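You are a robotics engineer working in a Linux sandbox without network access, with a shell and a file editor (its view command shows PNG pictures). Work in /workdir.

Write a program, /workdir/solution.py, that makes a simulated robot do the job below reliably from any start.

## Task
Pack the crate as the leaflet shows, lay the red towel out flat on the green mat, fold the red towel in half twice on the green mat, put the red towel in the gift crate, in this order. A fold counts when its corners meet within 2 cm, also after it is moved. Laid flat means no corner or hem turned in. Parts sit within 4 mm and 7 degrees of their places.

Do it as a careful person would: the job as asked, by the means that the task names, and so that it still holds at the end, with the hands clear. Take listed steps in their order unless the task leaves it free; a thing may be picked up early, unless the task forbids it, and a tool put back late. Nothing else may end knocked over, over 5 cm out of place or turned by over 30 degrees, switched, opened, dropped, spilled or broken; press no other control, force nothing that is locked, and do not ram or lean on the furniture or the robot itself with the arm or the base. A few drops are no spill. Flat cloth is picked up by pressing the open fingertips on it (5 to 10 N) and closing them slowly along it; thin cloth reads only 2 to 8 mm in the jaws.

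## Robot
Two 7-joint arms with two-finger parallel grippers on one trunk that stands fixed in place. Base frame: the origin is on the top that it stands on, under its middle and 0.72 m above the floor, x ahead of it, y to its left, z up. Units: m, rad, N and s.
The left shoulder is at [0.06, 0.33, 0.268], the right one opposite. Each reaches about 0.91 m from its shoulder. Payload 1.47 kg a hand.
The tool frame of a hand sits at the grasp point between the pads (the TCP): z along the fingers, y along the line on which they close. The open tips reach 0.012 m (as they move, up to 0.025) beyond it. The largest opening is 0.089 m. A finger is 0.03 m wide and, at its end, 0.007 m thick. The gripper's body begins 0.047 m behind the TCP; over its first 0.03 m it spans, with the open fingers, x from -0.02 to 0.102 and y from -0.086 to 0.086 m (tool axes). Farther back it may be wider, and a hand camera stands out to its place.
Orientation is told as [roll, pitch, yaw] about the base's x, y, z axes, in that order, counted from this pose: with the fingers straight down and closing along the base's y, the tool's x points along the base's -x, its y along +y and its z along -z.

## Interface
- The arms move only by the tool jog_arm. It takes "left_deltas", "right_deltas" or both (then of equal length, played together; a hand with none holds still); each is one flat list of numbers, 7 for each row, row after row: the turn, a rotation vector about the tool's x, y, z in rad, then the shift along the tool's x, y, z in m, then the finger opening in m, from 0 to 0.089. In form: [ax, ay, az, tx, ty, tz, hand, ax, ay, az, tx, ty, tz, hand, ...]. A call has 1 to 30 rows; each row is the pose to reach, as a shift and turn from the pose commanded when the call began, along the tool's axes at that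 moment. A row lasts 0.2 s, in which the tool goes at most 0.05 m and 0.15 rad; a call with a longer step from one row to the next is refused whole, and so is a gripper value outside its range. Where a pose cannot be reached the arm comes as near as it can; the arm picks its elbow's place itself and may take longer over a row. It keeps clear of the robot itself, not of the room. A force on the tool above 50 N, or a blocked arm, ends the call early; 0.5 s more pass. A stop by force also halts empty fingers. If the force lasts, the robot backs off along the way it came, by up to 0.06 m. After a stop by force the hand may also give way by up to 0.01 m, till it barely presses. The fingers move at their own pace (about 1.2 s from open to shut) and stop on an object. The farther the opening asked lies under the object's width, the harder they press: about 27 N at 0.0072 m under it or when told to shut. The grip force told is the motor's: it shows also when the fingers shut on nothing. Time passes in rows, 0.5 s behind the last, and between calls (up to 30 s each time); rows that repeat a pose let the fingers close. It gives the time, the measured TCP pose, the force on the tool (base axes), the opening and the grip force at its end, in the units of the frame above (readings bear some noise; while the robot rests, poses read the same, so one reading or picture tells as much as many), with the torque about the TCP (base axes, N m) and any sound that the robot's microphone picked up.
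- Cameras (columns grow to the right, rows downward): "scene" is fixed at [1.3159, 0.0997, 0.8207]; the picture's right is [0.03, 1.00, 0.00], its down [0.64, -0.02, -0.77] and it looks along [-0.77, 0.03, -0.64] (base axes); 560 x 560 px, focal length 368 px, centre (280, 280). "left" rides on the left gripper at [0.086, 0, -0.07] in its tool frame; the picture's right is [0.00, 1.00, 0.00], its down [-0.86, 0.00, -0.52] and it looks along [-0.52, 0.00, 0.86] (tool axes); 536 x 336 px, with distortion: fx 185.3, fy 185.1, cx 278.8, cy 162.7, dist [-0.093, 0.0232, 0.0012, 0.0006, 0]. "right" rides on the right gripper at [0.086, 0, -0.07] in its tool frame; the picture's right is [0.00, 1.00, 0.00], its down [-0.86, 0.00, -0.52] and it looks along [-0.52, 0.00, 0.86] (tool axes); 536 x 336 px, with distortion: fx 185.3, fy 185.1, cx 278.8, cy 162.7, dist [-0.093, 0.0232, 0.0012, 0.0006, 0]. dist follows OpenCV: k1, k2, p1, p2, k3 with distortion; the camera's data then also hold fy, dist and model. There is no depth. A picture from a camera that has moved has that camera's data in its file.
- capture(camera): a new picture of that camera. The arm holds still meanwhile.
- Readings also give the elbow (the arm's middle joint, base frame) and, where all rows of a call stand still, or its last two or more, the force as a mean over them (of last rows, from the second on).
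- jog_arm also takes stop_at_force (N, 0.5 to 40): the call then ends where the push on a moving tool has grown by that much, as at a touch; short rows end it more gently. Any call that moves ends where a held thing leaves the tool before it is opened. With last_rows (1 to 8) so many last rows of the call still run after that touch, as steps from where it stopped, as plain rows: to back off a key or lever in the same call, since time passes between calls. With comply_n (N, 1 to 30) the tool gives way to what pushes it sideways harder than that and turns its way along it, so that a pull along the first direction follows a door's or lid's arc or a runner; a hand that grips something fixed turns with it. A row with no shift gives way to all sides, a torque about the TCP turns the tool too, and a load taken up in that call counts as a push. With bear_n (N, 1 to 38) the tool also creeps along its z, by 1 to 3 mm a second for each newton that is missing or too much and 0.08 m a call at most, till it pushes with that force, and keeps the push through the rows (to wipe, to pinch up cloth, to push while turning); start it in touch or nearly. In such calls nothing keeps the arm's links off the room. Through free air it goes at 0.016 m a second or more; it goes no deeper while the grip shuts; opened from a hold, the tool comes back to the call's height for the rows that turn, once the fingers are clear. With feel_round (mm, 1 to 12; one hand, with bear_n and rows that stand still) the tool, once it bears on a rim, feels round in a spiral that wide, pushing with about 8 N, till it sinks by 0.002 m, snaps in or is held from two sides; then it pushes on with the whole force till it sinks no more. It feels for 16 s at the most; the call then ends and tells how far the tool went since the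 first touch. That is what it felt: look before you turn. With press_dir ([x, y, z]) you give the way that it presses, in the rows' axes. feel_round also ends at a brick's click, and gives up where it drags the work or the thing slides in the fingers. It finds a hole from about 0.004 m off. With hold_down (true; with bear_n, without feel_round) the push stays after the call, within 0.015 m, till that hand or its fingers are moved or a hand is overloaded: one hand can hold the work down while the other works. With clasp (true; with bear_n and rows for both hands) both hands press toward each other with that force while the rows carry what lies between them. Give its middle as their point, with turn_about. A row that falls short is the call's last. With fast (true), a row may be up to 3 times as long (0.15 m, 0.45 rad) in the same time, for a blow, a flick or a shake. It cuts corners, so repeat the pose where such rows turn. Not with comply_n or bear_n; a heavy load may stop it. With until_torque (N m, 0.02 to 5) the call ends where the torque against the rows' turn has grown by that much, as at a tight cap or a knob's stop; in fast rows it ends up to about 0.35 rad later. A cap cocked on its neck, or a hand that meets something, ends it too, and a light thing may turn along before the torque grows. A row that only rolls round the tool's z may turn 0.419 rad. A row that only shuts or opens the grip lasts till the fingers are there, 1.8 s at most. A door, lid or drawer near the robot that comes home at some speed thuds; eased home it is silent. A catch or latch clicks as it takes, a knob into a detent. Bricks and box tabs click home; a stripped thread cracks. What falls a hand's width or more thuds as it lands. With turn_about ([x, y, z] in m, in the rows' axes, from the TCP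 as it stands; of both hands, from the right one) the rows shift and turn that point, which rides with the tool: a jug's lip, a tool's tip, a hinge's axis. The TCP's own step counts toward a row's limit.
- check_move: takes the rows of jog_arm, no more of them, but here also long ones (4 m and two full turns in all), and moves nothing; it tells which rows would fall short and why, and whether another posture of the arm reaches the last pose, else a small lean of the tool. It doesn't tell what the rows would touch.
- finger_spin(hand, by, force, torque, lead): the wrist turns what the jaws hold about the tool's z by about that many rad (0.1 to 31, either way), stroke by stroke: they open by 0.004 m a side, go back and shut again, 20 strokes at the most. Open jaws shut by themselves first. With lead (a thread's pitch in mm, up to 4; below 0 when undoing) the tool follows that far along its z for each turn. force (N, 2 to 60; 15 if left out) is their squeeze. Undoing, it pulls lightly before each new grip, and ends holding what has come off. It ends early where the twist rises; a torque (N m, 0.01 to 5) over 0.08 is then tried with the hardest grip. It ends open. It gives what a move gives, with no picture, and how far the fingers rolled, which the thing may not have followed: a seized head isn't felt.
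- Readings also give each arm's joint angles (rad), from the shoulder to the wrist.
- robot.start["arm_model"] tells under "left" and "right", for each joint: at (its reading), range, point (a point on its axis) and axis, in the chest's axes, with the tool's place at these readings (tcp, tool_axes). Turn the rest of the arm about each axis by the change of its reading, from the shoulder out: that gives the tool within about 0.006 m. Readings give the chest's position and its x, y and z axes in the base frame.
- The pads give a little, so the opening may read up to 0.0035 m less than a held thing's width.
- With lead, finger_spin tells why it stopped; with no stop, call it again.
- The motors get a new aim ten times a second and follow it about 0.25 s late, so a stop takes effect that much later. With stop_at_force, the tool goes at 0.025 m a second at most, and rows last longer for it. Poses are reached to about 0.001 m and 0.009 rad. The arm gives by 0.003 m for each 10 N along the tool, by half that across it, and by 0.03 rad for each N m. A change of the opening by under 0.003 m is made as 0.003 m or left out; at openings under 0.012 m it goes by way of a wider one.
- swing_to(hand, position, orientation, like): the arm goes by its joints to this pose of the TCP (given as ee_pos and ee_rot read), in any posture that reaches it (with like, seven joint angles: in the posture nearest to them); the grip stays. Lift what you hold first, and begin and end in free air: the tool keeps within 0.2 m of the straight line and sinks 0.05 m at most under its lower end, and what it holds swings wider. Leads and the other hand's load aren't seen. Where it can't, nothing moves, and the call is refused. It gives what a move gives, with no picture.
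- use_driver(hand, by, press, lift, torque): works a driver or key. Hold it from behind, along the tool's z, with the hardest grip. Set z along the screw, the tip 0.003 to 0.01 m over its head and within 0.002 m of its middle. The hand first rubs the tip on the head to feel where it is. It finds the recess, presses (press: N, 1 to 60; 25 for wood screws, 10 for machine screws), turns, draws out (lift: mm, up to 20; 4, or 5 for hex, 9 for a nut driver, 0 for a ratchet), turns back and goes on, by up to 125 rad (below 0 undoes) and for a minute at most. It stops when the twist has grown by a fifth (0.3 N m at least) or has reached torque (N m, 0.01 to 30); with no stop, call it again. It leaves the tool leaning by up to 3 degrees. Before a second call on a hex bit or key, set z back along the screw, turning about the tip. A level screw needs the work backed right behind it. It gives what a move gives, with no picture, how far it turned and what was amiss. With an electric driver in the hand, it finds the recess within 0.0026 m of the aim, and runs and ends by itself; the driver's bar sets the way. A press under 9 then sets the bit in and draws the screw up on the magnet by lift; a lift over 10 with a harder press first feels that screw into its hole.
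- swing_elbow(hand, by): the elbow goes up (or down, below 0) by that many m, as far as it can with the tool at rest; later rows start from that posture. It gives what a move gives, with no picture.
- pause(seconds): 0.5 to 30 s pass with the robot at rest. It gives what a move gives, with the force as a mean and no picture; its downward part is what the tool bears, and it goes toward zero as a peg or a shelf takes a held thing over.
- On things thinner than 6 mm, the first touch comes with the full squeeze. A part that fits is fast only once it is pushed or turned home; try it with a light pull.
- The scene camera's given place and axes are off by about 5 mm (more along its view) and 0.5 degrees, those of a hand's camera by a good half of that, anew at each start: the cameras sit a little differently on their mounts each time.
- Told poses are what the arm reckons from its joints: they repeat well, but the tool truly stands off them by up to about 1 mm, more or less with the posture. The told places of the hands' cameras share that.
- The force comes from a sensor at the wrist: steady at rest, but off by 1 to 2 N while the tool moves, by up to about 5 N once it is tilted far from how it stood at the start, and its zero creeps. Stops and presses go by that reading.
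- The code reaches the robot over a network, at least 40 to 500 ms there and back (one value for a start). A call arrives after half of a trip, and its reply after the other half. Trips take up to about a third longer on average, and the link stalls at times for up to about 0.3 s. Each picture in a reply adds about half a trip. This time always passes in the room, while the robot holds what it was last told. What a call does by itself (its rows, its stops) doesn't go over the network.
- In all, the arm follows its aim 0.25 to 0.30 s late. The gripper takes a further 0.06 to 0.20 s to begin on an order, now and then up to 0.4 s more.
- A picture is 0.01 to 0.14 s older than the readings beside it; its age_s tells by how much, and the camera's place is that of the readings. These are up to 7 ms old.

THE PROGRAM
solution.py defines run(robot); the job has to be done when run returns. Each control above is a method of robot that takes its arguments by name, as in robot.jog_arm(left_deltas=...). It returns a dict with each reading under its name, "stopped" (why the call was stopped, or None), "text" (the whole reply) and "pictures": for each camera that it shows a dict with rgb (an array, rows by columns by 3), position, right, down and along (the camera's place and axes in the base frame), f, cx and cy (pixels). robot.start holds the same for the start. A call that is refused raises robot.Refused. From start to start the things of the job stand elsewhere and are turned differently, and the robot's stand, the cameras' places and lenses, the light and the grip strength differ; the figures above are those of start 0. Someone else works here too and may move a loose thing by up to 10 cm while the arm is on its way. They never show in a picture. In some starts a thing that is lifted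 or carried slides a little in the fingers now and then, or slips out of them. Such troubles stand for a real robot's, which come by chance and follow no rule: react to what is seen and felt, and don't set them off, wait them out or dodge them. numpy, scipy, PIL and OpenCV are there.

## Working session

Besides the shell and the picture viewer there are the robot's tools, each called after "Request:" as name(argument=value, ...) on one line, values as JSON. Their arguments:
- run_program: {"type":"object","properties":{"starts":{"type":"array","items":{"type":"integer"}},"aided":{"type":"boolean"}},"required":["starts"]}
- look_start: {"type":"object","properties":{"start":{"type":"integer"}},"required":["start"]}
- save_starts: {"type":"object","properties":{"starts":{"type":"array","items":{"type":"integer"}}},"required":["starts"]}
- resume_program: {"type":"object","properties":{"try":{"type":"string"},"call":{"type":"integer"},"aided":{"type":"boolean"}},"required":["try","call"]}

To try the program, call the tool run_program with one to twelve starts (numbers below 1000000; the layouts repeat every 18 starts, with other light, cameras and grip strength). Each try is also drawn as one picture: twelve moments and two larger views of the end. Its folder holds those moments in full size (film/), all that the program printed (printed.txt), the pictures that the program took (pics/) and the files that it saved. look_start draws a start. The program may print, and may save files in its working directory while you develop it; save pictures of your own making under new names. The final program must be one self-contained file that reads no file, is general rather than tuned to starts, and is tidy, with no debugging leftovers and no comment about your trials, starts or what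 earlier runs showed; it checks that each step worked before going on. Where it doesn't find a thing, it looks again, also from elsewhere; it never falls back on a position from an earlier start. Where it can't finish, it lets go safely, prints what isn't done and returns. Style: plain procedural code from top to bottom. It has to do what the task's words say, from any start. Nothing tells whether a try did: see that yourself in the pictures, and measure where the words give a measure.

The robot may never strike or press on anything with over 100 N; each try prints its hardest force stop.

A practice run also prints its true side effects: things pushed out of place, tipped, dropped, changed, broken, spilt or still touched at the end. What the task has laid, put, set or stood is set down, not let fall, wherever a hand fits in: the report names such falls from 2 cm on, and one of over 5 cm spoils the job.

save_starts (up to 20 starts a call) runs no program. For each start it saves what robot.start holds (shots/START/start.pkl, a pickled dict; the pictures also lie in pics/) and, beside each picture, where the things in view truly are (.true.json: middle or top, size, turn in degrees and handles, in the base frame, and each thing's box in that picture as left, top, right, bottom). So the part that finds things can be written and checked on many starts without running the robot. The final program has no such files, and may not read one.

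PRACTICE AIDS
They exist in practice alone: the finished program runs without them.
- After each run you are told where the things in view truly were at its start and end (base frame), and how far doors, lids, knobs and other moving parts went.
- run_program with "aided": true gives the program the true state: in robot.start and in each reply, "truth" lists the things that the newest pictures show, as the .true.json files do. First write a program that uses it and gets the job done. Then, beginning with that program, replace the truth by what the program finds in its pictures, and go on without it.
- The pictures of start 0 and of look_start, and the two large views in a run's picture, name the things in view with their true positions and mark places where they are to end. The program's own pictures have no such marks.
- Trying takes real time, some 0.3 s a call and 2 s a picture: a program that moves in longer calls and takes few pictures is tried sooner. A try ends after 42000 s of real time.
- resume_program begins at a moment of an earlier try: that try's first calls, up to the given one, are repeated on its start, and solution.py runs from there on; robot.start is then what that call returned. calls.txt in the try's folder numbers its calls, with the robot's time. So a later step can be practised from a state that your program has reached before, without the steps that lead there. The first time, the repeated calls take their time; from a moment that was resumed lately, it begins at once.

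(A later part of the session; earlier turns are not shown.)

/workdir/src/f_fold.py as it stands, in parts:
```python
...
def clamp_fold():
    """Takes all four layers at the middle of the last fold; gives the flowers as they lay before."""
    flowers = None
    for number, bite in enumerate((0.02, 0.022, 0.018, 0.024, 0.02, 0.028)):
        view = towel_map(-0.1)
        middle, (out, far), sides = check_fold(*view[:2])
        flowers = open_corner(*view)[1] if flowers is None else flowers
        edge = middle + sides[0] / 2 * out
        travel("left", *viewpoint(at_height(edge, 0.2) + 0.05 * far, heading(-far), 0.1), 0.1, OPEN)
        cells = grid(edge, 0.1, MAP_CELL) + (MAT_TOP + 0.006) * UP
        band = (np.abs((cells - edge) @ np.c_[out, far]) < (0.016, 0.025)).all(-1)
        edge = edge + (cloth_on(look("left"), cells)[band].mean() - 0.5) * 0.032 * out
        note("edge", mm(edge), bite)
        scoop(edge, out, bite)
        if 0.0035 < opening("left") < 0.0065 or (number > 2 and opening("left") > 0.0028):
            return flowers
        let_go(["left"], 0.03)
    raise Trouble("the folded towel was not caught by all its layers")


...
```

Request:
resume_program(try="141_start1034", call=384, aided=true)

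```text
start 1034: the program ran to its end; ended at 841 s after 57 calls; force stops 0; side effects: none; picture: runs/147_start1034/film.png
truly, at the start (base frame, m): long divider middle [0.544, 0.057, 0.031], turned -135.0 degrees; short divider middle [0.47, 0.067, 0.031], turned -135.0 degrees; short divider middle [0.428, 0.11, 0.031], turned -135.0 degrees; greeting board middle [0.527, 0.166, 0.049], turned 135.0 degrees; tea tin middle [0.624, 0.257, 0.035], turned -10.0 degrees; candle tin middle [0.757, 0.058, 0.031], turned -79.0 degrees; cocoa tin middle [0.55, -0.033, 0.033], turned 14.0 degrees; red towel middle [0.258, 0.347, 0.027], its own corners [[0.285, 0.37, 0.005], [0.183, 0.369, 0.004], [0.299, 0.282, 0.043], [0.373, 0.28, 0.004]], 21% lying open; green mat top [0.29, 0.368, 0.003], turned 135.0 degrees; gift crate top [0.064, 0.686, 0.005], turned 135.0 degrees; gift crate leaflet middle [0.374, -0.138, 0.133], turned 139.0 degrees; gift crate middle [0.032, 0.654, 0.021], turned 135.0 degrees
truly, at the end (base frame, m): long divider middle [-0.004, 0.62, 0.03], turned -45.0 degrees; short divider middle [0.0, 0.569, 0.03], turned -135.0 degrees; short divider middle [-0.055, 0.623, 0.03], turned -135.0 degrees; greeting board middle [-0.065, 0.557, 0.065], turned -45.0 degrees; tea tin middle [0.025, 0.534, 0.04], turned 132.0 degrees; candle tin middle [-0.032, 0.592, 0.036], turned 76.0 degrees; cocoa tin middle [-0.088, 0.646, 0.038], turned -175.0 degrees; red towel middle [0.066, 0.696, 0.009], its own corners [[0.182, 0.678, 0.013], [0.176, 0.682, 0.008], [0.176, 0.681, 0.006], [0.175, 0.68, 0.019]], 26% lying open; green mat top [0.29, 0.368, 0.003], turned 135.0 degrees; gift crate top [0.065, 0.689, 0.005], turned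 135.0 degrees; gift crate middle [0.033, 0.657, 0.021], turned 135.0 degrees; gift crate leaflet middle [0.374, -0.138, 0.133], turned 139.0 degrees; square stamp middle [-0.29, 0.375, 0.016], turned -33.0 degrees
```

```bash
cd /workdir && grep '^# [SpesFg]' runs/147_start1034/log.txt | cut -c1-170
```

```text
# FOLD (-119,19,0) [ 0.0002 -0.0015] 0.999 [0.1375 0.1397 0.0035 0.0036] ('(-223,75,8) (6,1,2) (6,0,1) (4,-1,13)', 12, 0.019)
# edge (-23,25,0) 0.02
# gathered left (-44,23,45) 0.0021 22.7
# FOLD (-116,19,0) [-0.0006 -0.002 ] 0.999 [0.1414 0.1395 0.0073 0.0047] ('(-220,77,8) (7,0,2) (6,-1,1) (11,0,13)', 13, 0.031)
# edge (-19,26,0) 0.022
# gathered left (-41,23,43) 0.0039 22.5
# SEE 0.295 ('(-91,123,8) (6,1,2) (6,-1,1) (11,0,13)', 13, 0.058) 0.0039
# SEE 0.185 ('(34,139,8) (6,1,2) (5,-1,1) (9,-1,13)', 13, 0.088) 0.0036
# SEE 0.065 ('(148,143,8) (6,-1,2) (6,-1,1) (8,-1,11)', 10, 0.091) 0.0036
# SEE -0.025 ('(273,146,38) (-6,-3,27) (-7,-1,23) (1,-5,39)', 18, 0.072) 0.0036
# SEE -0.072 ('(281,144,10) (6,-1,5) (6,-1,3) (6,-4,16)', 13, 0.053) 0.0036
# SEE -0.089 ('(295,142,10) (6,-1,5) (6,-1,3) (6,-4,17)', 14, 0.041) 0.0036
# FOLD (393,73,0) [ 0.0015 -0.0026] 0.998 [0.1415 0.1403 0.0032 0.0008] ('(296,143,10) (7,-1,5) (6,-2,3) (6,-4,16)', 13, 0.028)
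# slide (297,143,8) [ 0.002 -0.002] 0.97
```

```bash
cd /workdir && sed -i 's/(0.02, 0.022, 0.018, 0.024, 0.02, 0.028)/(0.022, 0.023, 0.02, 0.025, 0.022, 0.028)/' src/f_fold.py && sed -n 1,345p src/d_pack.py
```

```text
# ---------------------------------------------------------------- looking round

BEARINGS = {"left": (-0.7, 2.2), "right": (-0.9, 1.2)}      # within which a hand looks out over the table


def look_along(hand, bearings):
    """Pictures from high up, leaning outward at these bearings from the hand's base."""
    pictures = []
    for bearing in np.clip(bearings, *BEARINGS[hand]):
        place = at_height(SHOULDER[hand] + 0.4 * along(bearing), SAFE_HEIGHT)
        travel(hand, place, tool_axes(bearing + np.pi, 0.6 * along(bearing)), SAFE_HEIGHT)
        pictures.append(look(hand))
    return pictures


def park(hand):
    bearing, distance = (1.31, 0.46) if hand == "left" else (-0.26, 0.33)
    place = at_height(SHOULDER[hand] + distance * along(bearing), SAFE_HEIGHT)
    if norm(aim(hand)[0] - place) > 0.01:
        travel(hand, place, tool_axes(bearing + np.pi), SAFE_HEIGHT)


def stand_by(hand):
    """Waits beside the mat, past the leaflet, from where the hand can go down on a straight way."""
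    bearing = bearing_of(hand, state["mat"]) + (0.4 if hand == "left" else -0.4)
    place = at_height(SHOULDER[hand] + 0.5 * along(bearing), SAFE_HEIGHT)
    travel(hand, place, tool_axes(bearing + np.pi), min(aim(hand)[0][2] + 0.1, SAFE_HEIGHT))


def views_round(hand, place, z):
    """Pictures of a place from its four sides, as far as the arm reaches them."""
    yaws = sorted(place[2] + np.pi / 2 * np.arange(4), key=lambda yaw: (yaw - bearing_of(hand, place)) % (2 * np.pi))
    pictures = []
    for yaw, eye_z, aside in zip(yaws, z + np.array([0.0, 0.03, -0.02, 0.01]), (0.05, -0.05, 0.05, -0.05)):
        view = viewpoint(at_height(place, eye_z) + aside * along(yaw + np.pi / 2), yaw, 0.35)
        if wrist_turn(hand, view[0], yaw) < 2.7 and can_reach(hand, *view):
            travel(hand, *view)
            pictures.append(look(hand))
    if not pictures:
        raise Trouble(f"the {hand} hand cannot look at the place")
    return pictures


def views_over(hand, place):
    """Pictures from right over a place, with the camera on four sides of it."""
    bearing, distance, pictures = bearing_of(hand, place), distance_of(hand, place), []
    over = at_height(SHOULDER[hand] + np.clip(distance, 0.26, 0.63) * along(bearing), 0.16)
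    lean = np.clip(3 * (distance - 0.63), 0, 0.4) * along(bearing)
    for aside in np.array([-2.2, -0.75, 0.75, 2.2]) * (1 if polar(hand, *aim(hand))[3] < np.pi else -1):
        travel(hand, over, tool_axes(bearing + np.pi + aside, lean), 0.0 if pictures else None, OPEN)
        pictures.append(look(hand))
    return pictures


def find(what, spot, pictures, hand="left", bearing=0.6):
    """Spots a thing in the pictures; till it shows, adds more of them from other places."""
    for asides in ([], [-0.35, 0.0, 0.35], [0.9, 0.55, -0.55, -0.9]):
        pictures += look_along(hand, bearing + np.array(asides))
        place = spot(pictures) if pictures else None
        if place is not None:
            return place
    raise Trouble(f"the {what} was not found")


def survey(start):
    """Looks over the table with both hands, finds the mat and the crate, and gives the pictures."""
    pictures = [prepared(start["pictures"][hand], hand) for hand in HANDS] + look_along("right", [0.35])
    park("right")
    pictures += look_along("left", [-0.52, 0.26, 1.05, 1.83])
    mat = find("green mat", spot_mat, pictures)
    mat[2] += np.pi * (along(mat[2] - np.pi / 2)[:2] @ mat[:2] < 0)
    state["mat"] = mat
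    pictures = balance_colours(pictures)
    measure_crate(find("crate", spot_crate, pictures), calibrate=True)
    state["mat"] = fit([picture for picture in pictures if picture["hand"] == "left"],
                       mat_outline(), "green", mat, (4, 2.5))[0]
    note("mat", state["mat"])
    return pictures


def measure_crate(guess, calibrate=False):
    """Finds which way round the crate stands; with calibrate also, on its edges, how the left camera sits."""
    outline = crate_outline()
    for z, least in ((0.25, 0.87), (0.28, 0.8)):
        pictures = views_round("left", guess, z)
        guesses = [shifted(guess, 0, y, yaw) for yaw in (0, np.pi) for y in (-0.012, 0, 0.012)]
        place = best_fit(pictures[:1], outline, "wood", guesses, (9, 5, 3, 2))[0]
        place = fit(pictures, outline, "wood", place, (9, 7))[0]
        place = fit(pictures, outline, "wood", place, (8, 6, 4), calibrate=calibrate)[0]
        place = best_fit(pictures, outline, "wood", [place, shifted(place, 0, 0, np.pi)], (2, 1.5))[0]
        place, share = fit(pictures, outline, "wood", place, (3, 2, 1.5), calibrate=calibrate)
        note("crate", place, round(share, 2), state["mount"]["left"] * 1e3, len(pictures))
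        if share > (least if calibrate else 0.5):
            state["crate"] = place
            return
        state["mount"]["left"] *= not calibrate
    raise Trouble("the crate could not be measured")


def follow_crate():
    """Measures the crate from where the left hand is; if it has been moved, finds it again from above."""
    picture = look("left")
    place, share = fit([picture], crate_outline(), "wood", state["crate"], (7, 5, 3, 2, 1.5))
    note("crate", place * 1e3, round(share, 2))
    if share > 0.5:
        state["crate"] = place
        return picture
    measure_crate(find("crate", spot_crate, [], bearing=bearing_of("left", state["crate"])))
    return None


def look_at_crate(view, height=None):
    """Goes to the pose that view gives for the crate as it stands, and measures the crate from there."""
    for _ in range(3):
        travel("left", *view(), height)
        if follow_crate():
            return
    raise Trouble("the crate was lost from sight")


def place_in_crate(name):
    return shifted(state["crate"], *PLACES[name])


# ---------------------------------------------------------------- holding parts

GRIP_DEPTH = 0.002      # of the grasp point under a board's top edge
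TIN_GRIP_DEPTH = 0.004


def holds_part(hand, width):
    return grip_force(hand) > 5 and abs(opening(hand) - width + 0.001) < 0.0028


def grip_part(hand, name, width):
    set_fingers(hand, max(width - 0.008, 0.0))
    if not holds_part(hand, width):
        raise Trouble(f"the fingers missed the {name}")


def release(hand, slack=0.009):
    """Opens the fingers so little that a board cannot fall over between them, and draws them back."""
    set_fingers(hand, min(opening(hand) + slack, OPEN))
    move(hand, aim(hand)[0] - 0.07 * aim(hand)[1][:, 2], step=2 * slack)


def leaning(yaw, lean):
    """Fingers down, tipped toward the camera's side, so that the hand's body stays high."""
    return tool_axes(yaw, -lean * along(yaw))


def upright_pose(hand, name, place, z, lean):
    """A pose over a place, square to it, with the lean that keeps a held part upright."""
    yaws = place[2] + np.pi * np.arange(0, 2, 0.5 if name in TINS else 1)
    for yaw in sorted(yaws, key=lambda yaw: wrist_turn(hand, place, yaw)):
        low = at_height(place, 0.06), leaning(yaw, lean)
        if not cramped(hand, *low) and can_reach(hand, *low):
            return at_height(place, z), low[1]
    raise Trouble(f"the {hand} hand cannot set the {name} down there")


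def stand(hand, name, place, floor, lean=0.0, height=None):
    """Lowers a held part onto a level top."""
    travel(hand, *upright_pose(hand, name, place, floor + SIZES[name][2] + 0.028, lean), height)
    descend(hand, floor + 0.025, 3.0, step=0.002)


def stand_aside(hand, name, lean=0.0):
    """Leaves a held part on the near edge of the mat, where both hands reach it; gives that place."""
    place = np.r_[on_mat(-0.12, -0.125)[:2], state["mat"][2] + (name not in DIVIDERS) * np.pi / 2]
    park(OTHER[hand])
    stand(hand, name, place, MAT_TOP, lean)
    release(hand, 0.0045 if name in BOARDS else 0.009)
    note("stood", part(name))
    return place


# ---------------------------------------------------------------- boards

PLAY = 0.00075          # of a board in its slot, to each side
NOTCH_LEVEL = 0.028     # of a short divider's foot where its notch meets the long divider


def refine_board(pictures, name, guess):
    guesses = [shifted(guess, x, 0) for x in (0, -0.01, 0.01)]
    outline = part_outline(name, state["feet"][name])
    place, share = best_fit(pictures, outline, PART_COLOURS[name], guesses, (7, 4, 2.5, 1.5))
    note(name, place, round(share, 2))
    return place


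def measure_boards(hand, rack):
    """Looks at the rack from close by. A short divider's yaw points to its notch."""
    pictures = views_round(hand, rack, 0.26)
    long = find("long divider", lambda views: spot_rack(views, (rack, 0.25)), pictures, hand, bearing_of(hand, rack))[1]
    long = refine_board(pictures, "long divider", long)
    if hand == "right":
        long = fit(pictures, part_outline("long divider", RACK_TOP), "blue", long, (6, 4, 2.5, 1.5), calibrate=True)[0]
        note("right mount", long, state["mount"][hand] * 1e3)
    shorts = [refine_board(pictures, "first short divider", place)
              for place in spot_boards(pictures, "first short divider", (rack, 0.25), [long[2]], 2)]
    if len(shorts) < 2:
        raise Trouble("the short dividers were not found")
    ends = [np.array([[at_height(shifted(place, x, 0), z) for z in (0.012, 0.018, 0.024)] for place in shorts])
            for x in (0.034, -0.034)]
    ahead, behind = (sum(sample(contrast(picture, "yellow"), project(picture, points)).sum() for picture in pictures)
                     for points in ends)
    note("notch", ahead, behind)
    shorts = [shifted(place, 0, 0, np.pi * (ahead > behind)) for place in shorts]
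    greeting = refine_board(pictures, "greeting board", shifted(np.mean(shorts, 0), 0.11, 0, np.pi / 2))
    state["places"].update(zip(BOARDS, (long, *shorts, greeting)))


def grip_pose(place, z, flip=0.0):
    return at_height(place, z), tool_axes(place[2] + flip)


def crosswise(hand, place):
    return min((np.pi / 2, -np.pi / 2), key=lambda side: wrist_turn(hand, place, place[2] + side))


def take_board(hand, name, goal):
    """Takes a board by its top edge; gives by how much the hand's yaw must differ from the goal's."""
    place, foot = state["places"][name], state["feet"][name]
    flips = [(a, b) for a in (0, np.pi) for b in (0, np.pi) if a == b or "short" not in name]
    flip, goal_flip = min(flips, key=lambda pair: max(wrist_turn(hand, spot, spot[2] + half_turn)
                                                      for spot, half_turn in zip((place, goal), pair)))
    top, pictures = foot + SIZES[name][2], []
    for side in (crosswise(hand, place), flip) if "long" in name else (flip,):      # its ends show from the side
        travel(hand, *grip_pose(place, top + 0.045, side), 0.0 if pictures else None, 0.025)
        pictures.append(look(hand))
    place, share = fit(pictures, part_outline(name, foot), edge_colour(name), place, (3, 2, 1.5))
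    note(name, place, round(share, 2))
    if share < 0.45:
        raise Trouble(f"the {name} is not where it was")
    move(hand, *grip_pose(place, top + 0.03, flip))
    if descend(hand, top - GRIP_DEPTH, 4.0):
        raise Trouble(f"the fingers met something at the {name}")
    grip_part(hand, name, BOARD_THICKNESS)
    return goal_flip


def passing(name, gaps, softness):
    """The chance of each end to pass, for a board that is off by (along, across, skew).

    A short divider's front end passes where its notch fits over the long divider.
    """
    def within(gap):
        return expit((PLAY - gap) / softness)

    ahead, across, skew = np.moveaxis(gaps, -1, 0)
    front = within(abs(ahead)) if "short" in name else within(ahead) * within(abs(across + skew))
    return np.stack([within(-ahead) * within(abs(across - skew)), front], -1)


def push_to(z, unloaded, yaw):
    """The force and torque on the left hand, in a board's axes, when it is sent a little under z; or None.

    A long board that rests on one end turns in the fingers before it bears much.
    """
    move("left", at_height(aim("left")[0], z - 0.0013), step=0.0015)
    push, torque = (wrench("left") - unloaded) @ turn(yaw * UP)
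    return (push, torque) if push[2] > (0.5 if abs(torque[1]) > 0.07 else 1.1) else None


def slide_in(name, flip, slots, belief):
    """Lowers a held board into the likeliest of the slots. Each end that catches tells where they are not.

    Gives up where the board catches at a height that shows it to have slid or tipped in the fingers.
    """
    _, length, height = BOARDS[name]
    place, foot = place_in_crate(name), height - GRIP_DEPTH
    chances = passing(name, slots[:, None] - slots, 0.0003)
    suits = chances[..., 0] * (chances[..., 1] + 0.5 * ("short" in name))
    z = aim("left")[0][2] - 0.003
    for _ in range(14):
        x, y, skew = slots[np.argmax(suits @ belief)]
        play({"left": [(at_height(aim("left")[0], z + 0.003), aim("left")[1]),
                       grip_pose(shifted(place, x, y, 2 * skew / length), z + 0.003, flip)]})
        unloaded = wrench("left")
        load = push_to(z, unloaded, place[2])
        if not load:
            descend("left", SEATS[name] + foot - 0.004, 1.8, step=0.0012)
            z = pose("left")[0][2]
            if z - foot < SEATS[name] + 0.011:
                note("IN", name, round(z - foot, 4), np.array([x, y, skew]) * 1e3)
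                return True
            load = push_to(z, unloaded, place[2])
        if not load:
            note("free", round(z - foot, 4))
            continue
        (tcp, axes), (push, torque) = pose("left"), load
        off = (tcp + foot * axes[:, 2] - at_height(place, 0)) @ turn(place[2] * UP)
        off[2] = wrap(yaw_and_lean(axes)[0] - place[2], np.pi) * length / 2
        note("foot", round(z - foot, 4), off * 1e3, round(push[2], 1), round(torque[1], 2))
        back, front = passing(name, off - slots, 0.00015).T
        contact = -(torque[1] + foot * push[0]) / push[2] / length
        if z - foot > RIM + (0.004 if "long" in name else 0.01):
            break
        if "short" not in name:
            belief *= (1 - 0.95 * back * (contact < 0.27)) * (1 - 0.95 * front * (contact > -0.27))
        elif abs(z - foot - NOTCH_LEVEL - 0.003) < 0.007:
            belief *= (0.05 + back) * (1 - 0.95 * front)
            continue
        elif z - foot > NOTCH_LEVEL:
            belief *= 1 - 0.95 * back
        if z - foot < RIM - 0.0035:
            break
    return False


def stands_in_place(name):
    """Looks at a board from over its edge and, while that leaves a doubt, from its sides."""
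    outline, place, over = part_outline(name, SEATS[name]), place_in_crate(name), aim("left")[0]
    for aside in (0.0, -0.05, 0.05):
        move("left", over + aside * along(place[2] + np.pi / 2))
        seen, share = fit([look("left")], outline[outline[:, 0, 2] > RIM], edge_colour(name), place)
        note("check", name, aside, (seen - place) * 1e3, round(share, 2), part(name))
        if share > 0.5 and norm((seen - place)[:2]) < 0.008:
            return True
    return False


def put_board(name, flip):
    """Sets a board into its slots. If it does not go in, it is stood on the crate's floor for a new grip."""
    below = SIZES[name][2] - GRIP_DEPTH
    z, height = DIVIDER_TOP + 0.022 + below, None
    slots = state["chance"].normal(size=(700, 3)) * [1.3, 1, 2.4 * SIZES[name][0]]
    slots, belief = slots * np.geomspace(0.0005, 0.0013, len(slots))[:, None], np.ones(len(slots))
    for _ in range(6):
        look_at_crate(lambda: grip_pose(place_in_crate(name), z, flip), height)
        note("hold", part(name), pose("left")[0])
        if slide_in(name, flip, slots, belief):
            break
        height, belief = z if name in DIVIDERS else CARRY_HEIGHT, belief ** 0.7
        stand("left", name, shifted(state["crate"], 0, BAY_Y, 0.45), FLOOR, height=height)
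        set_fingers("left", 0.012)
        move("left", at_height(aim("left")[0], FLOOR + below))
        grip_part("left", name, BOARD_THICKNESS)
        note("regripped", part(name))
    else:
        raise Trouble(f"the {name} did not go in")
    release("left")
    if not stands_in_place(name):
        raise Trouble(f"the {name} does not stand in its place")
```

```bash
cd /workdir && sed -n 345,667p src/d_pack.py; grep -n "^def " src/b_vision.py src/c_things.py | cut -d: -f3 | tr '\n' ';'
```

```text
        raise Trouble(f"the {name} does not stand in its place")


# ---------------------------------------------------------------- tins

CLEAR_RIM = 0.62      # how clearly the rim of an upright tin's lid shows at least


def tin_grip(hand, name):
    """A yaw and lean that reach a tin and keep the open fingers off its neighbours."""
    place = at_height(state["places"][name], state["feet"][name] + TINS[name][1] - TIN_GRIP_DEPTH)
    others = [at_height(other, place[2]) for key, other in state["places"].items() if key != name]

    def cost(grip):
        tips = [place + side * 0.05 * along(grip[0] + np.pi / 2) for side in (-1, 1)]
        room = min([0.075] + [norm(tip - other) for tip in tips for other in others])
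        return grip[1] + 0.1 * wrist_turn(hand, place, grip[0]) - 40 * room

    grips = [(bearing_of(hand, place) + np.pi + aside, lean) for aside in np.radians(np.arange(-90, 91, 15))
             for lean in (0.0, 0.2, 0.4, 0.6) if distance_of(hand, place) < 0.7 + 0.27 * lean * np.cos(aside)]
    for yaw, lean in sorted(grips, key=cost)[:12]:
        if can_reach(hand, place, leaning(yaw, lean)):
            return yaw, lean
    raise Trouble(f"the {name} is out of reach")


def refine_tin(pictures, name, guess, foot):
    """Where a tin stands near a guess, by the rim of its lid, and how clearly that rim shows there."""
    spokes = np.array([along(angle) for angle in 2 * HALF_TURN])
    for reach, cell in ((0.036, 0.0015), (0.002, 0.00025)):
        middles = grid(guess, reach, cell).reshape(-1, 1, 3) + (foot + SIZES[name][2]) * UP
        shown, seen = 0.0, 2.0
        for picture in pictures:
            layers = np.dstack([picture["rgb"], picture["free"], coloured(picture, PART_COLOURS[name])])
            lid, inner, outer = (sample(layers, project(picture, middles + (TIN_WIDTH / 2 + gap) * spokes))
                                 for gap in (-0.004, -0.0012, 0.0012))
            step = np.linalg.norm(ndimage.uniform_filter1d((inner - outer)[..., :3], 5, axis=1, mode="wrap"), axis=-1)
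            shown = shown + (step / (step + 8) * outer[..., 3]).sum(1) * np.minimum(2 * lid[..., 4].mean(1), 1)
            seen = seen + outer[..., 3].sum(1)
        guess = middles[np.argmax(shown / seen), 0, :2]
    return guess, np.max(shown / seen)


def take_tin(hand, name):
    """Takes a tin near its top; gives the lean of the hand."""
    yaw, lean = tin_grip(hand, name)
    axes, place, foot = leaning(yaw, lean), state["places"][name], state["feet"][name]
    top = foot + SIZES[name][2]
    travel(hand, at_height(place, top) - 0.07 * axes[:, 2], axes, width=OPEN)
    place, share = refine_tin([look(hand)], name, place, foot)
    note(name, place, round(share, 2), round(yaw, 2), lean, part(name))
    if share < CLEAR_RIM:
        raise Trouble(f"the {name} is not where it was")
    grip = at_height(place, top - TIN_GRIP_DEPTH)
    move(hand, grip - 0.04 * axes[:, 2], width=0.075)
    if move(hand, grip, step=0.005, stop_at_force=3.0):
        if norm(pose(hand)[0] - grip) > 0.01:
            raise Trouble(f"the fingers met something at the {name}")
        rise(hand, aim(hand)[0][2] + 0.006)
    grip_part(hand, name, TIN_WIDTH)
    return lean


def leave_tin(name):
    set_fingers("left", TIN_WIDTH + 0.006)
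    move("left", at_height(aim("left")[0], FLOOR + SIZES[name][2] + 0.066), step=0.02)


def centre_tin(name, lean=0.0):
    """From over its cell, shifts a tin by its top till it stands in the middle."""
    for _ in range(4):
        picture = follow_crate() or look("left")
        goal = place_in_crate(name)
        seen, share = refine_tin([picture], name, goal, FLOOR)
        note("check", name, (seen - goal[:2]) * 1e3, round(share, 2), part(name))
        if share < CLEAR_RIM:
            break
        if norm(seen - goal[:2]) < 0.0028:
            return
        move("left", at_height(seen, FLOOR + SIZES[name][2] + 0.036), width=0.066)
        descend("left", DIVIDER_TOP + 0.025 + 0.015 * lean, 3.0, step=0.003)
        grip_part("left", name, TIN_WIDTH)
        move("left", at_height(goal, aim("left")[0][2] + 0.002), step=0.002)
        descend("left", aim("left")[0][2] - 0.004, 3.0, step=0.001)
        leave_tin(name)
    raise Trouble(f"the {name} does not stand in its place")


def put_tin(name, lean):
    z = FLOOR + SIZES[name][2] - TIN_GRIP_DEPTH
    look_at_crate(lambda: upright_pose("left", name, place_in_crate(name), z + 0.075, lean))
    move("left", at_height(place_in_crate(name), z + 0.068))
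    descend("left", z - 0.004, 3.0, step=0.003)
    note(name, "down", round(pose("left")[0][2] - z, 4))
    if pose("left")[0][2] > z + 0.025:
        raise Trouble(f"the {name} did not go into its cell")
    leave_tin(name)
    centre_tin(name, lean)


def check_tins():
    """Puts right a tin that was shifted while the later parts were packed."""
    def over(name):
        return grip_pose(place_in_crate(name), 0.145, crosswise("left", state["crate"]))

    follow_crate()
    travel("left", *over("candle tin"))
    picture = look("left")
    note("crate from there", fit([picture], crate_outline(), "wood", state["crate"], (7, 5, 3, 2, 1.5)), state["crate"])
    for name in TINS:
        seen, share = refine_tin([picture], name, place_in_crate(name), FLOOR)
        note("last check", name, (seen - place_in_crate(name)[:2]) * 1e3, round(share, 2), part(name))
        if share > CLEAR_RIM and norm(seen - place_in_crate(name)[:2]) > 0.0034:
            travel("left", *over(name), 0.0, TIN_WIDTH + 0.006)
            centre_tin(name)


# ---------------------------------------------------------------- a part that has been moved or has fallen

def hand_for(name, place):
    """The left hand packs; the right one fetches what is too far from it."""
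    too_far = distance_of("left", place) > max(0.8 if name in TINS else 0.69, distance_of("right", place))
    return "right" if too_far else "left"


def locate(name, last_seen):
    """Looks for a part round the place where it was last; gives its middle and its axes."""
    twins = [other for other in SIZES if other != name and PART_COLOURS[other] == PART_COLOURS[name]]
    around = last_seen
    for number in range(6):
        hand = hand_for(name, around)
        park(OTHER[hand])
        pictures = views_over(hand, around)
        for picture, twin in product(pictures, twins):
            picture["free"] &= ~pixels_of(picture, part_outline(twin, state["feet"][twin]), state["places"][twin])
        score, middle, axes = spot_pose(pictures, name, around, 0.3 if name in TINS else 0.16)
        note("located", middle, axes[2], part(name))
        if name in TINS:
            place, rim = refine_tin(pictures, name, middle, MAT_TOP)
            note("rim", place, round(rim, 2))
            if rim > CLEAR_RIM:
                return at_height(place, MAT_TOP + SIZES[name][2] / 2), np.eye(3)
        if score > 0.4 and norm((middle - around)[:2]) < 0.08:
            return middle, right_way_round(pictures, name, middle, axes)
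        around = middle if score > 0.3 and number % 2 == 0 else last_seen + 0.1 * along(2.1 * number)
    raise Trouble(f"the {name} was not found")


def in_frame(frame, place, axes):
    return frame[0] + frame[1] @ place, frame[1] @ axes


def grips_from_above(name, up):
    """The width to grip, and the grips in a part's own frame, when its axis up points upward.

    A board that lies flat is taken by its edges. A part that does not stand keeps its top free.
    """
    size, flat = SIZES[name], up[1] != 0
    across = np.eye(3)[1 if not flat else 2 if name in DIVIDERS else 0]
    depth = 0.0065 if flat else 0.04 if name in TINS and up[0] else 0.027
    asides = [(0.017 - size[2] / 2) * (1 - up[2]) * UP + x * up[2] * along(0)
              for x in ([0.0, 0.03, -0.03] if "long" in name else [0.0])]
    if across[2]:
        offsets = [0.022, 0.05, 0.085] if "long" in name else [0.022]
        asides = [side * x * along(0) for side in (1, -1) for x in offsets]
    back = size @ abs(up) / 2 - depth + tip_length(size @ across)
    return size @ across, [(aside + back * up, np.c_[np.cross(up, side * across), side * across, -up])
                           for aside in asides for side in (1, -1)]


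def meetings(giver, name, grip):
    """The poses of both hands, leaning toward each other, in which the other one takes a part by its top."""
    up = -grip[1][:, 2]
    aside = np.sign(grip[0][0]) * min(abs(grip[0][0]) - 0.047, 0) * abs(up[1])
    top = np.array([aside, 0, SIZES[name][2] / 2 - GRIP_DEPTH])
    for slant, yaw in product((0.0, 0.3, 0.6, 0.9), (0.0, np.pi)):
        toward = JOINT_SENSE[giver] * way(np.cos(slant), np.sin(slant))
        a, b = unit(UP - toward), unit(UP + toward)
        frame = on_mat(-0.08, 0, 0.15), np.c_[a, b, np.cross(a, b)] @ [up, UP, np.cross(up, UP)]
        if tool_axes(yaw)[:, 0] @ up < 0.5:
            yield [(giver, *in_frame(frame, *grip)), (OTHER[giver], *in_frame(frame, top, tool_axes(yaw)))]


def strain(hand, place, axes):
    """Grows as a pose takes the wrist toward its stop, or the arm toward the ends of its reach."""
    wrist = place - WRIST * axes[:, 2]
    turned, stretched = wrist_turn(hand, wrist, yaw_and_lean(axes)[0]), wrist_reach(hand, place, axes) - 0.45
    return (turned / 2.6) ** 6 + (stretched / 0.23) ** 6


def times_tried(place):
    return sum(norm((place - tried)[:2]) < 0.015 for tried in state["tried"])


def slide_clear(hand, middle):
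    """Draws a board that lies flat toward open ground, with the fingertips on it."""
    goals = at_height(shifted(state["crate"], 0, BAY_Y), 0), on_mat(-0.1, -0.1)
    goal = min(goals, key=lambda spot: norm(spot - middle))
    travel(hand, middle + 0.075 * UP, aim(hand)[1], aim(hand)[0][2] + 0.02)
    set_fingers(hand, 0.008)
    descend(hand, middle[2], 3.0, step=0.003)
    move(hand, aim(hand)[0] + 0.03 * unit(at_height(goal - middle, 0)), step=0.003, bear_n=3.0)


def pick_up(hand, name, frame):
    """Picks up a part that leans or lies; gives the hand that holds it by its top in the end."""
    index = np.argmax([*abs(frame[1][2, :2]), frame[1][2, 2]])
    width, grips = grips_from_above(name, np.sign(frame[1][2, index]) * np.eye(3)[index])
    plans = [[(hand, *in_frame(frame, *grip)), *meeting]
             for grip in grips for meeting in ([[]] if index == 2 else meetings(hand, name, grip))]
    plans.sort(key=lambda plan: sum(strain(*step) for step in plan) + 3 * times_tried(plan[0][1]))
    for idle in (hand, OTHER[hand]):
        park(idle)
    plan = next((plan for plan in plans[:10] if all(can_reach(*step) for step in plan)), None)
    if plan is None:
        raise Trouble(f"the {name} lies out of reach")
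    _, place, axes = plan[0]
    note("plan", index, [(mm(step[1]), round(strain(*step), 2)) for step in plan])
    state["tried"].append(place)
    growth = (tip_length(width) - tip_length(width + 0.014) + 0.0003) * axes[:, 2]
    travel(hand, place - 0.04 * axes[:, 2], axes, width=width + 0.014)
    move(hand, place + growth, step=0.002, stop_at_force=3.0)
    note("short by", (place + growth - pose(hand)[0]) @ axes[:, 2], part(name))
    if (place + growth - pose(hand)[0]) @ axes[:, 2] > (0.012, 0.006, 0.018)[index]:
        if index == 1:
            slide_clear(hand, frame[0])
        raise Trouble(f"the fingers met something at the {name}")
    move(hand, aim(hand)[0] - growth)
    grip_part(hand, name, width)
    return hand if index == 2 else hand_over(name, *plan[1:])


def hand_over(name, giving, taking):
    taker, place, axes = taking
    travel(*giving)
    stand_by(taker)
    travel(taker, place - 0.07 * axes[:, 2], axes, 0.0, SIZES[name][1] + 0.024)
    move(taker, place, step=0.005, stop_at_force=5.0)
    note("meeting", part(name), pose(taker)[0] - place)
    if norm(pose(taker)[0] - place) > 0.01:
        raise Trouble(f"the {name} could not be handed over")
    grip_part(taker, name, SIZES[name][1])
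    release(OTHER[taker])
    return taker


def free_hands(name):
    """Draws the hands back after a trouble, sets down what they hold, and tells where the part was last."""
    busy = sorted((hand for hand in HANDS if aim(hand)[0][2] < SAFE_HEIGHT - 0.05), key=lambda hand: aim(hand)[0][2])
    last_seen = aim(busy[0])[0] if busy else state["places"][name]
    holder = next((hand for hand in (*busy, *HANDS) if any(holds_part(hand, width) for width in SIZES[name])), None)
    for hand in busy:
        if hand != holder:
            release(hand)
    if holder is None:
        return last_seen
    lean = norm(yaw_and_lean(aim(holder)[1])[1])
    return stand_aside(holder, name, lean if name in TINS and lean < 0.7 else 0.0)


def find_standing(name, last_seen):
    """Finds a part anew and, if it does not stand upright, stands it up."""
    for _ in range(3):
        frame = middle, axes = locate(name, last_seen)
        state["places"][name] = np.r_[middle[:2], heading(axes[:, 0])]
        if axes[2, 2] > 0.996:
            state["feet"][name] = middle[2] - SIZES[name][2] / 2
            return
        last_seen = stand_aside(pick_up(hand_for(name, middle), name, frame), name)
    raise Trouble(f"the {name} could not be stood up")


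# ---------------------------------------------------------------- packing the crate

def pack_part(name):
    place, goal = state["places"][name], place_in_crate(name)
    if norm(np.r_[(place - goal)[:2], state["feet"][name] - SEATS[name]]) < 0.003:
        return
    if hand_for(name, place) == "right":
        park("left")
        if name in BOARDS:
            take_board("right", name, state["mat"])
        find_standing(name, stand_aside("right", name, take_tin("right", name) if name in TINS else 0.0))
    park("right")
    if name in BOARDS:
        put_board(name, take_board("left", name, goal))
    else:
        put_tin(name, take_tin("left", name))


def pack_with_retries(name, last_seen=None):
    for tries_left in range(9, -1, -1):
        try:
            if last_seen is not None:
                find_standing(name, last_seen)
            pack_part(name)
            break
        except Trouble as trouble:
            note("TROUBLE", trouble)
            last_seen = free_hands(name)
            if not tries_left:
                raise
            print("Once more:", trouble)
    state["places"][name], state["feet"][name] = place_in_crate(name), SEATS[name]
    state["tried"] = []


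def find_parts(pictures):
    rack = find("rack with the dividers", spot_rack, pictures)[0]
    state["feet"] = {name: RACK_TOP if name in BOARDS else 0.0 for name in PLACES}
    for tin in TINS:
        state["places"][tin] = find(tin, lambda views: spot_tin(views, tin, (rack, 0.33)), pictures)
        note("found", tin, state["places"][tin])
    measure_boards(hand_for("long divider", rack), rack)


def pack_crate(pictures):
    """Puts the parts into the crate in the leaflet's order."""
    find_parts(pictures)
    for name in PLACES:
        pack_with_retries(name)
    check_tins()
    state["places"] = {}
def prepared(picture, hand);def look(hand);def viewpoint(eye, yaw, tilt);def camera(picture);def project(picture, points);def sample(image, pixels, border=cv2.BORDER_CONSTANT);def coloured(picture, colour);def contrast(picture, colour);def grid(centre, reach, cell=CELL);def votes(pictures, colour, heights, cells, ignore=None);def search(layer, cells, size, yaws, count=1, margin=0.006);def edge(start, end, face, other, spacing, least=1);def prism(corners, low, high, spacing);def rectangle(length, width);def level_frame(place);def free_frame(values);def find_edges(picture, outline, frame, colour, reach);def fit(pictures, outline, colour, guess, reaches=(4, 2.5, 1.5), frame=level_frame, calibrate=False);def best_fit(pictures, outline, colour, guesses, reaches=(4, 2.5, 1.5));def crate_outline();def part_outline(name, foot);def edge_colour(name);def mat_outline();def shifted(place, x, y, yaw=0.0);def way(u, v);def on_mat(u, v, z=0.0);def pixels_of(picture, outline, place);def mat_pixels(picture);def spot_mat(pictures);def balance_colours(pictures);def spot_crate(pictures, area=WORK_AREA);def spot_tin(pictures, name, area=WORK_AREA);def spot_boards(pictures, name, area=WORK_AREA,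 yaws=HALF_TURN, count=1);def spot_rack(pictures, area=WORK_AREA);def own_colour(picture, name);def telltale(picture, name);def likeness(pictures, name, middles, axes, gap);def spot_pose(pictures, name, around, reach);def marks(name);def right_way_round(pictures, name, middle, axes);
```

```bash
cd /workdir && sed -n '/^def votes/,/^def edge(/p' src/b_vision.py; sed -n '/^def spot_boards/,/^def own_colour/p' src/c_things.py; sed -n 1,32p src/c_things.py; grep -h -B3 -A1 '^# notch' runs/14[01]_*/log.txt | cut -c1-70 | head -24; grep -l 'right mount' runs/*/log.txt | tr '\n' ' '
```

```text
def votes(pictures, colour, heights, cells, ignore=None):
    """For each cell, the share of the views that show the colour at these heights above it."""
    hits, views = 0.0, 0.0
    for picture in pictures:
        free = picture["free"] & ~ignore(picture) if ignore else picture["free"]
        layers = np.dstack([coloured(picture, colour) & free, free])
        for z in heights:
            seen = sample(layers, project(picture, cells + z * UP))
            hits, views = hits + seen[..., 0], views + seen[..., 1]
    return hits / np.maximum(views, 1.3 * len(heights))


def search(layer, cells, size, yaws, count=1, margin=0.006):
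    """The best (score, [x, y, yaw]) of a rectangle, or of a disc, that is full inside and empty around."""
    offsets = grid((0, 0), norm(size) / 2 + 0.035)
    scores = []
    for yaw in yaws:
        local = offsets @ turn(yaw * UP)
        beyond = (np.max(np.abs(local[..., :2]) - np.array(size) / 2, -1) if len(size) == 2
                  else np.linalg.norm(local, axis=-1) - size[0] / 2)
        inside, around = beyond < 0.002, (beyond > margin) & (beyond < margin + 0.014)
        kernels = [inside / inside.sum() - side / side.sum()
                   for side in (around & (local[..., 1] > 0), around & (local[..., 1] < 0))]
        scores.append(np.min([cv2.filter2D(layer.astype(float), -1, kernel) for kernel in kernels], 0))
    best, which = np.max(scores, 0), np.argmax(scores, 0)
    found = []
    for _ in range(count):
        index = np.unravel_index(np.argmax(best), best.shape)
        found.append((best[index], np.r_[cells[index][:2], yaws[which[index]]]))
        best[np.linalg.norm(cells - cells[index], axis=-1) < 0.045] = -1
    return found


# ---------------------------------------------------------------- fitting outlines to pictures

def edge(start, end, face, other, spacing, least=1):
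def spot_boards(pictures, name, area=WORK_AREA, yaws=HALF_TURN, count=1):
    colour, length, height = BOARDS[name]
    cells = grid(*area)
    layer = votes(pictures, colour, RACK_TOP + height * np.array([0.4, 0.6, 0.8]), cells)
    found = search(layer, cells, (length, 0.01), yaws, count, margin=0.01)
    return [guess for score, guess in found if score > 0.2]


def spot_rack(pictures, area=WORK_AREA):
    """The rack's middle and the long divider's place, if that stands there with the short ones beside it."""
    for long in spot_boards(pictures, "long divider", area):
        shorts = spot_boards(pictures, "first short divider", (long, 0.2), [long[2]], 2)
        if shorts:
            return np.r_[(long[:2] + np.mean(shorts, 0)[:2]) / 2, long[2]], long
    return None


# ---------------------------------------------------------------- finding a part that may lie any way

def own_colour(picture, name):
# ---------------------------------------------------------------- the things of the job

# The crate in its own frame: x across it, y from the back with the pocket to the front.
RIM, FLOOR, WALL = 0.0415, 0.005, 0.0056
HALF_WIDTH, HALF_DEPTH = 0.1178, 0.1347
GROOVE, RIB = 0.0054, 0.0058
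SIDE_GROOVES_Y, BACK_GROOVES_X = -0.0557, 0.039
POCKET_HALF_WIDTH, POCKET_Y = 0.0288, -0.1431
BAY_Y = 0.041           # the middle of the large compartment

MAT_SIZE, MAT_TOP, MAT_GREEN = (0.456, 0.346), 0.003, np.array([0.68, 1.0, 0.79])
RACK_TOP, BOARD_THICKNESS, TIN_WIDTH = 0.006, 0.004, 0.053

# Boards: colour, length and height. Tins: colour and height.
BOARDS = {"long divider": ("blue", 0.234, 0.05), "first short divider": ("yellow", 0.088, 0.05),
          "second short divider": ("yellow", 0.088, 0.05), "greeting board": ("white", 0.056, 0.085)}
DIVIDERS, DIVIDER_TOP = list(BOARDS)[:3], FLOOR + 0.05
TINS = {"tea tin": ("green", 0.070), "candle tin": ("pink", 0.062), "cocoa tin": ("purple", 0.066)}
PART_COLOURS = {name: data[0] for name, data in (BOARDS | TINS).items()}
SIZES = ({name: np.array([length, BOARD_THICKNESS, height]) for name, (_, length, height) in BOARDS.items()}
         | {name: np.array([TIN_WIDTH, TIN_WIDTH, height]) for name, (_, height) in TINS.items()})
SEATS = {name: 0.0215 if name == "greeting board" else FLOOR for name in SIZES}     # the heights of their feet

# Where the leaflet puts them: x, y and yaw in the crate's frame. A short divider's notch is ahead.
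CELLS_X, CELLS_Y = 0.0794, -0.0963
PLACES = {"long divider": (0.0, SIDE_GROOVES_Y, 0.0),
          "first short divider": (-BACK_GROOVES_X, -0.0899, np.pi / 2),
          "second short divider": (BACK_GROOVES_X, -0.0899, np.pi / 2),
          "tea tin": (CELLS_X, CELLS_Y, 0.0), "candle tin": (0.0, CELLS_Y, 0.0),
          "cocoa tin": (-CELLS_X, CELLS_Y, 0.0), "greeting board": (0.0, POCKET_Y, 0.0)}


# long divider [0.5446 0.0574 0.7888] 0.97
# first short divider [0.4279 0.1098 0.7897] 0.83
# first short divider [0.4703 0.0682 0.7992] 0.86
# notch 380.24738 566.6908
# greeting board [0.5265 0.1659 2.3455] 0.72
--
# long divider [0.5446 0.0578 0.7846] 0.95
# first short divider [0.4273 0.111  0.7938] 0.79
# first short divider [0.4702 0.0684 0.7931] 0.7
# notch 587.44556 791.4421
# greeting board [0.5266 0.1663 2.3371] 0.68
--
# long divider [0.5452 0.0572 0.7859] 0.94
# first short divider [0.428  0.1099 0.7908] 0.79
# first short divider [0.4706 0.0676 0.7915] 0.78
# notch 558.77716 804.7
# greeting board [0.5269 0.1659 2.3441] 0.7
--
# long divider [0.5449 0.0573 0.7861] 0.96
# first short divider [0.4278 0.1104 0.7981] 0.76
# first short divider [0.4699 0.0681 0.7959] 0.88
# notch 448.051 637.31885
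# greeting board [0.5269 0.1657 2.3417] 0.7
--
runs/112_start115/log.txt runs/114_start133/log.txt runs/131_start1015/log.txt runs/132_start1015/log.txt runs/133_start1015/log.txt runs/140_start1033/log.txt runs/140_start1051/log.txt runs/141_start1033/log.txt runs/141_start1051/log.txt runs/141_start1069/log.txt 
```

```bash
cd /workdir && for d in runs/14[01]_*/; do grep -h '^# \(laid\|spread\|hem\|FLAT\)' $d/log.txt 2>/dev/null | awk -v d=$(basename $d) '/hem/{f=$NF} /spread/{if(f=="True"){print d, substr($0,10,95)}; f=""}'; done; python dev/t20.py 141 | cut -c1-150 | head -14
```

```text
140_start1013 (-14,34,0) [0.3916 0.2756] 1.0 [0.0084 0.0013 0.0059 0.0067]
140_start1022 (-18,53,0) [0.3913 0.2702] 1.0 [0.0066 0.0075 0.002  0.0035]
140_start1022 (-12,28,0) [0.3875 0.2657] 1.001 [0.0132 0.0116 0.0049 0.0063]
140_start1023 (-13,32,0) [0.3937 0.2758] 1.0 [0.0046 0.0021 0.0054 0.0035]
140_start1024 (-16,33,0) [0.3882 0.2735] 1.0 [0.0071 0.0093 0.004  0.0032]
140_start1029 (-15,35,0) [0.3864 0.2704] 0.996 [0.0044 0.004  0.0071 0.0043]
140_start1030 (-10,34,0) [0.3923 0.2748] 1.0 [0.0036 0.0042 0.0036 0.0033]
141_start1013 (-20,41,0) [0.3931 0.2728] 0.999 [0.0022 0.0044 0.0085 0.0038]
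141_start1013 (-16,43,0) [0.3904 0.2697] 0.999 [0.0041 0.004  0.0058 0.0086]
141_start1026 (-18,43,0) [0.3911 0.2738] 1.0 [0.005  0.0048 0.0087 0.0062]
141_start1026 (-12,35,0) [0.3935 0.2745] 1.0 [0.003  0.0036 0.0029 0.0064]
141_start1034 (-8,32,0) [0.3913 0.2727] 1.001 [0.0044 0.0051 0.0056 0.0051]
141_start1035 (-13,35,0) [0.393  0.2762] 1.001 [0.01   0.0034 0.0041 0.0049]
141_start1036 (-16,30,0) [0.3933 0.275 ] 1.0 [0.0029 0.0033 0.003  0.0027]
141_start1039 (-11,33,0) [0.3892 0.2735] 0.989 [0.0186 0.0019 0.0081 0.0045]
141_start1039 (-11,34,0) [0.3906 0.2741] 1.001 [0.0067 0.0055 0.0034 0.0057]
141_start1040 (-6,34,0) [0.3909 0.2735] 1.001 [0.0049 0.0046 0.0052 0.0061]
141:1013 D 374hU s 401..! D 356O. D s 372.. 388..! s s D s 385.O 395..!
141:1026 D 376h. 394..! D 376h. s 388..! D 366h. 398..! FLAT
141:1028 D s 363.O s 363UU D s 335.O s 369.O [T:the towel could not be] [T:a hand would come too ] 295U. s D s D [T:a hand would come too ] 318.O
141:1033 D [T:the towel hangs in a b] D [T:the towel hangs in a b] D [T:the towel hangs in a b] D [T:the towel hangs in a b] D 395UO D s D 372OO
141:1034 D 355h. 389..! FLAT [T:the corners of the tow] [T:the left hand cannot r] [T:the towel could not be] [T:the left hand cannot r] [T:the towel 
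141:1035 D 345hU 392.O! FLAT [T:the corners of the tow] [T:the left hand cannot r] [T:the towel could not be] [T:the left hand cannot r]
141:1036 D [T:a hand would come too ] 306UO [T:a hand would come too ] D 379hU 396..! FLAT
141:1039 D s 349.U 392..! s s D s D 370h. 396..! s FLAT
141:1040 D 366h. 392..! FLAT
141:1069 D s s D [T:the hanging corner was] D [T:the hanging corner was] s D s D
```

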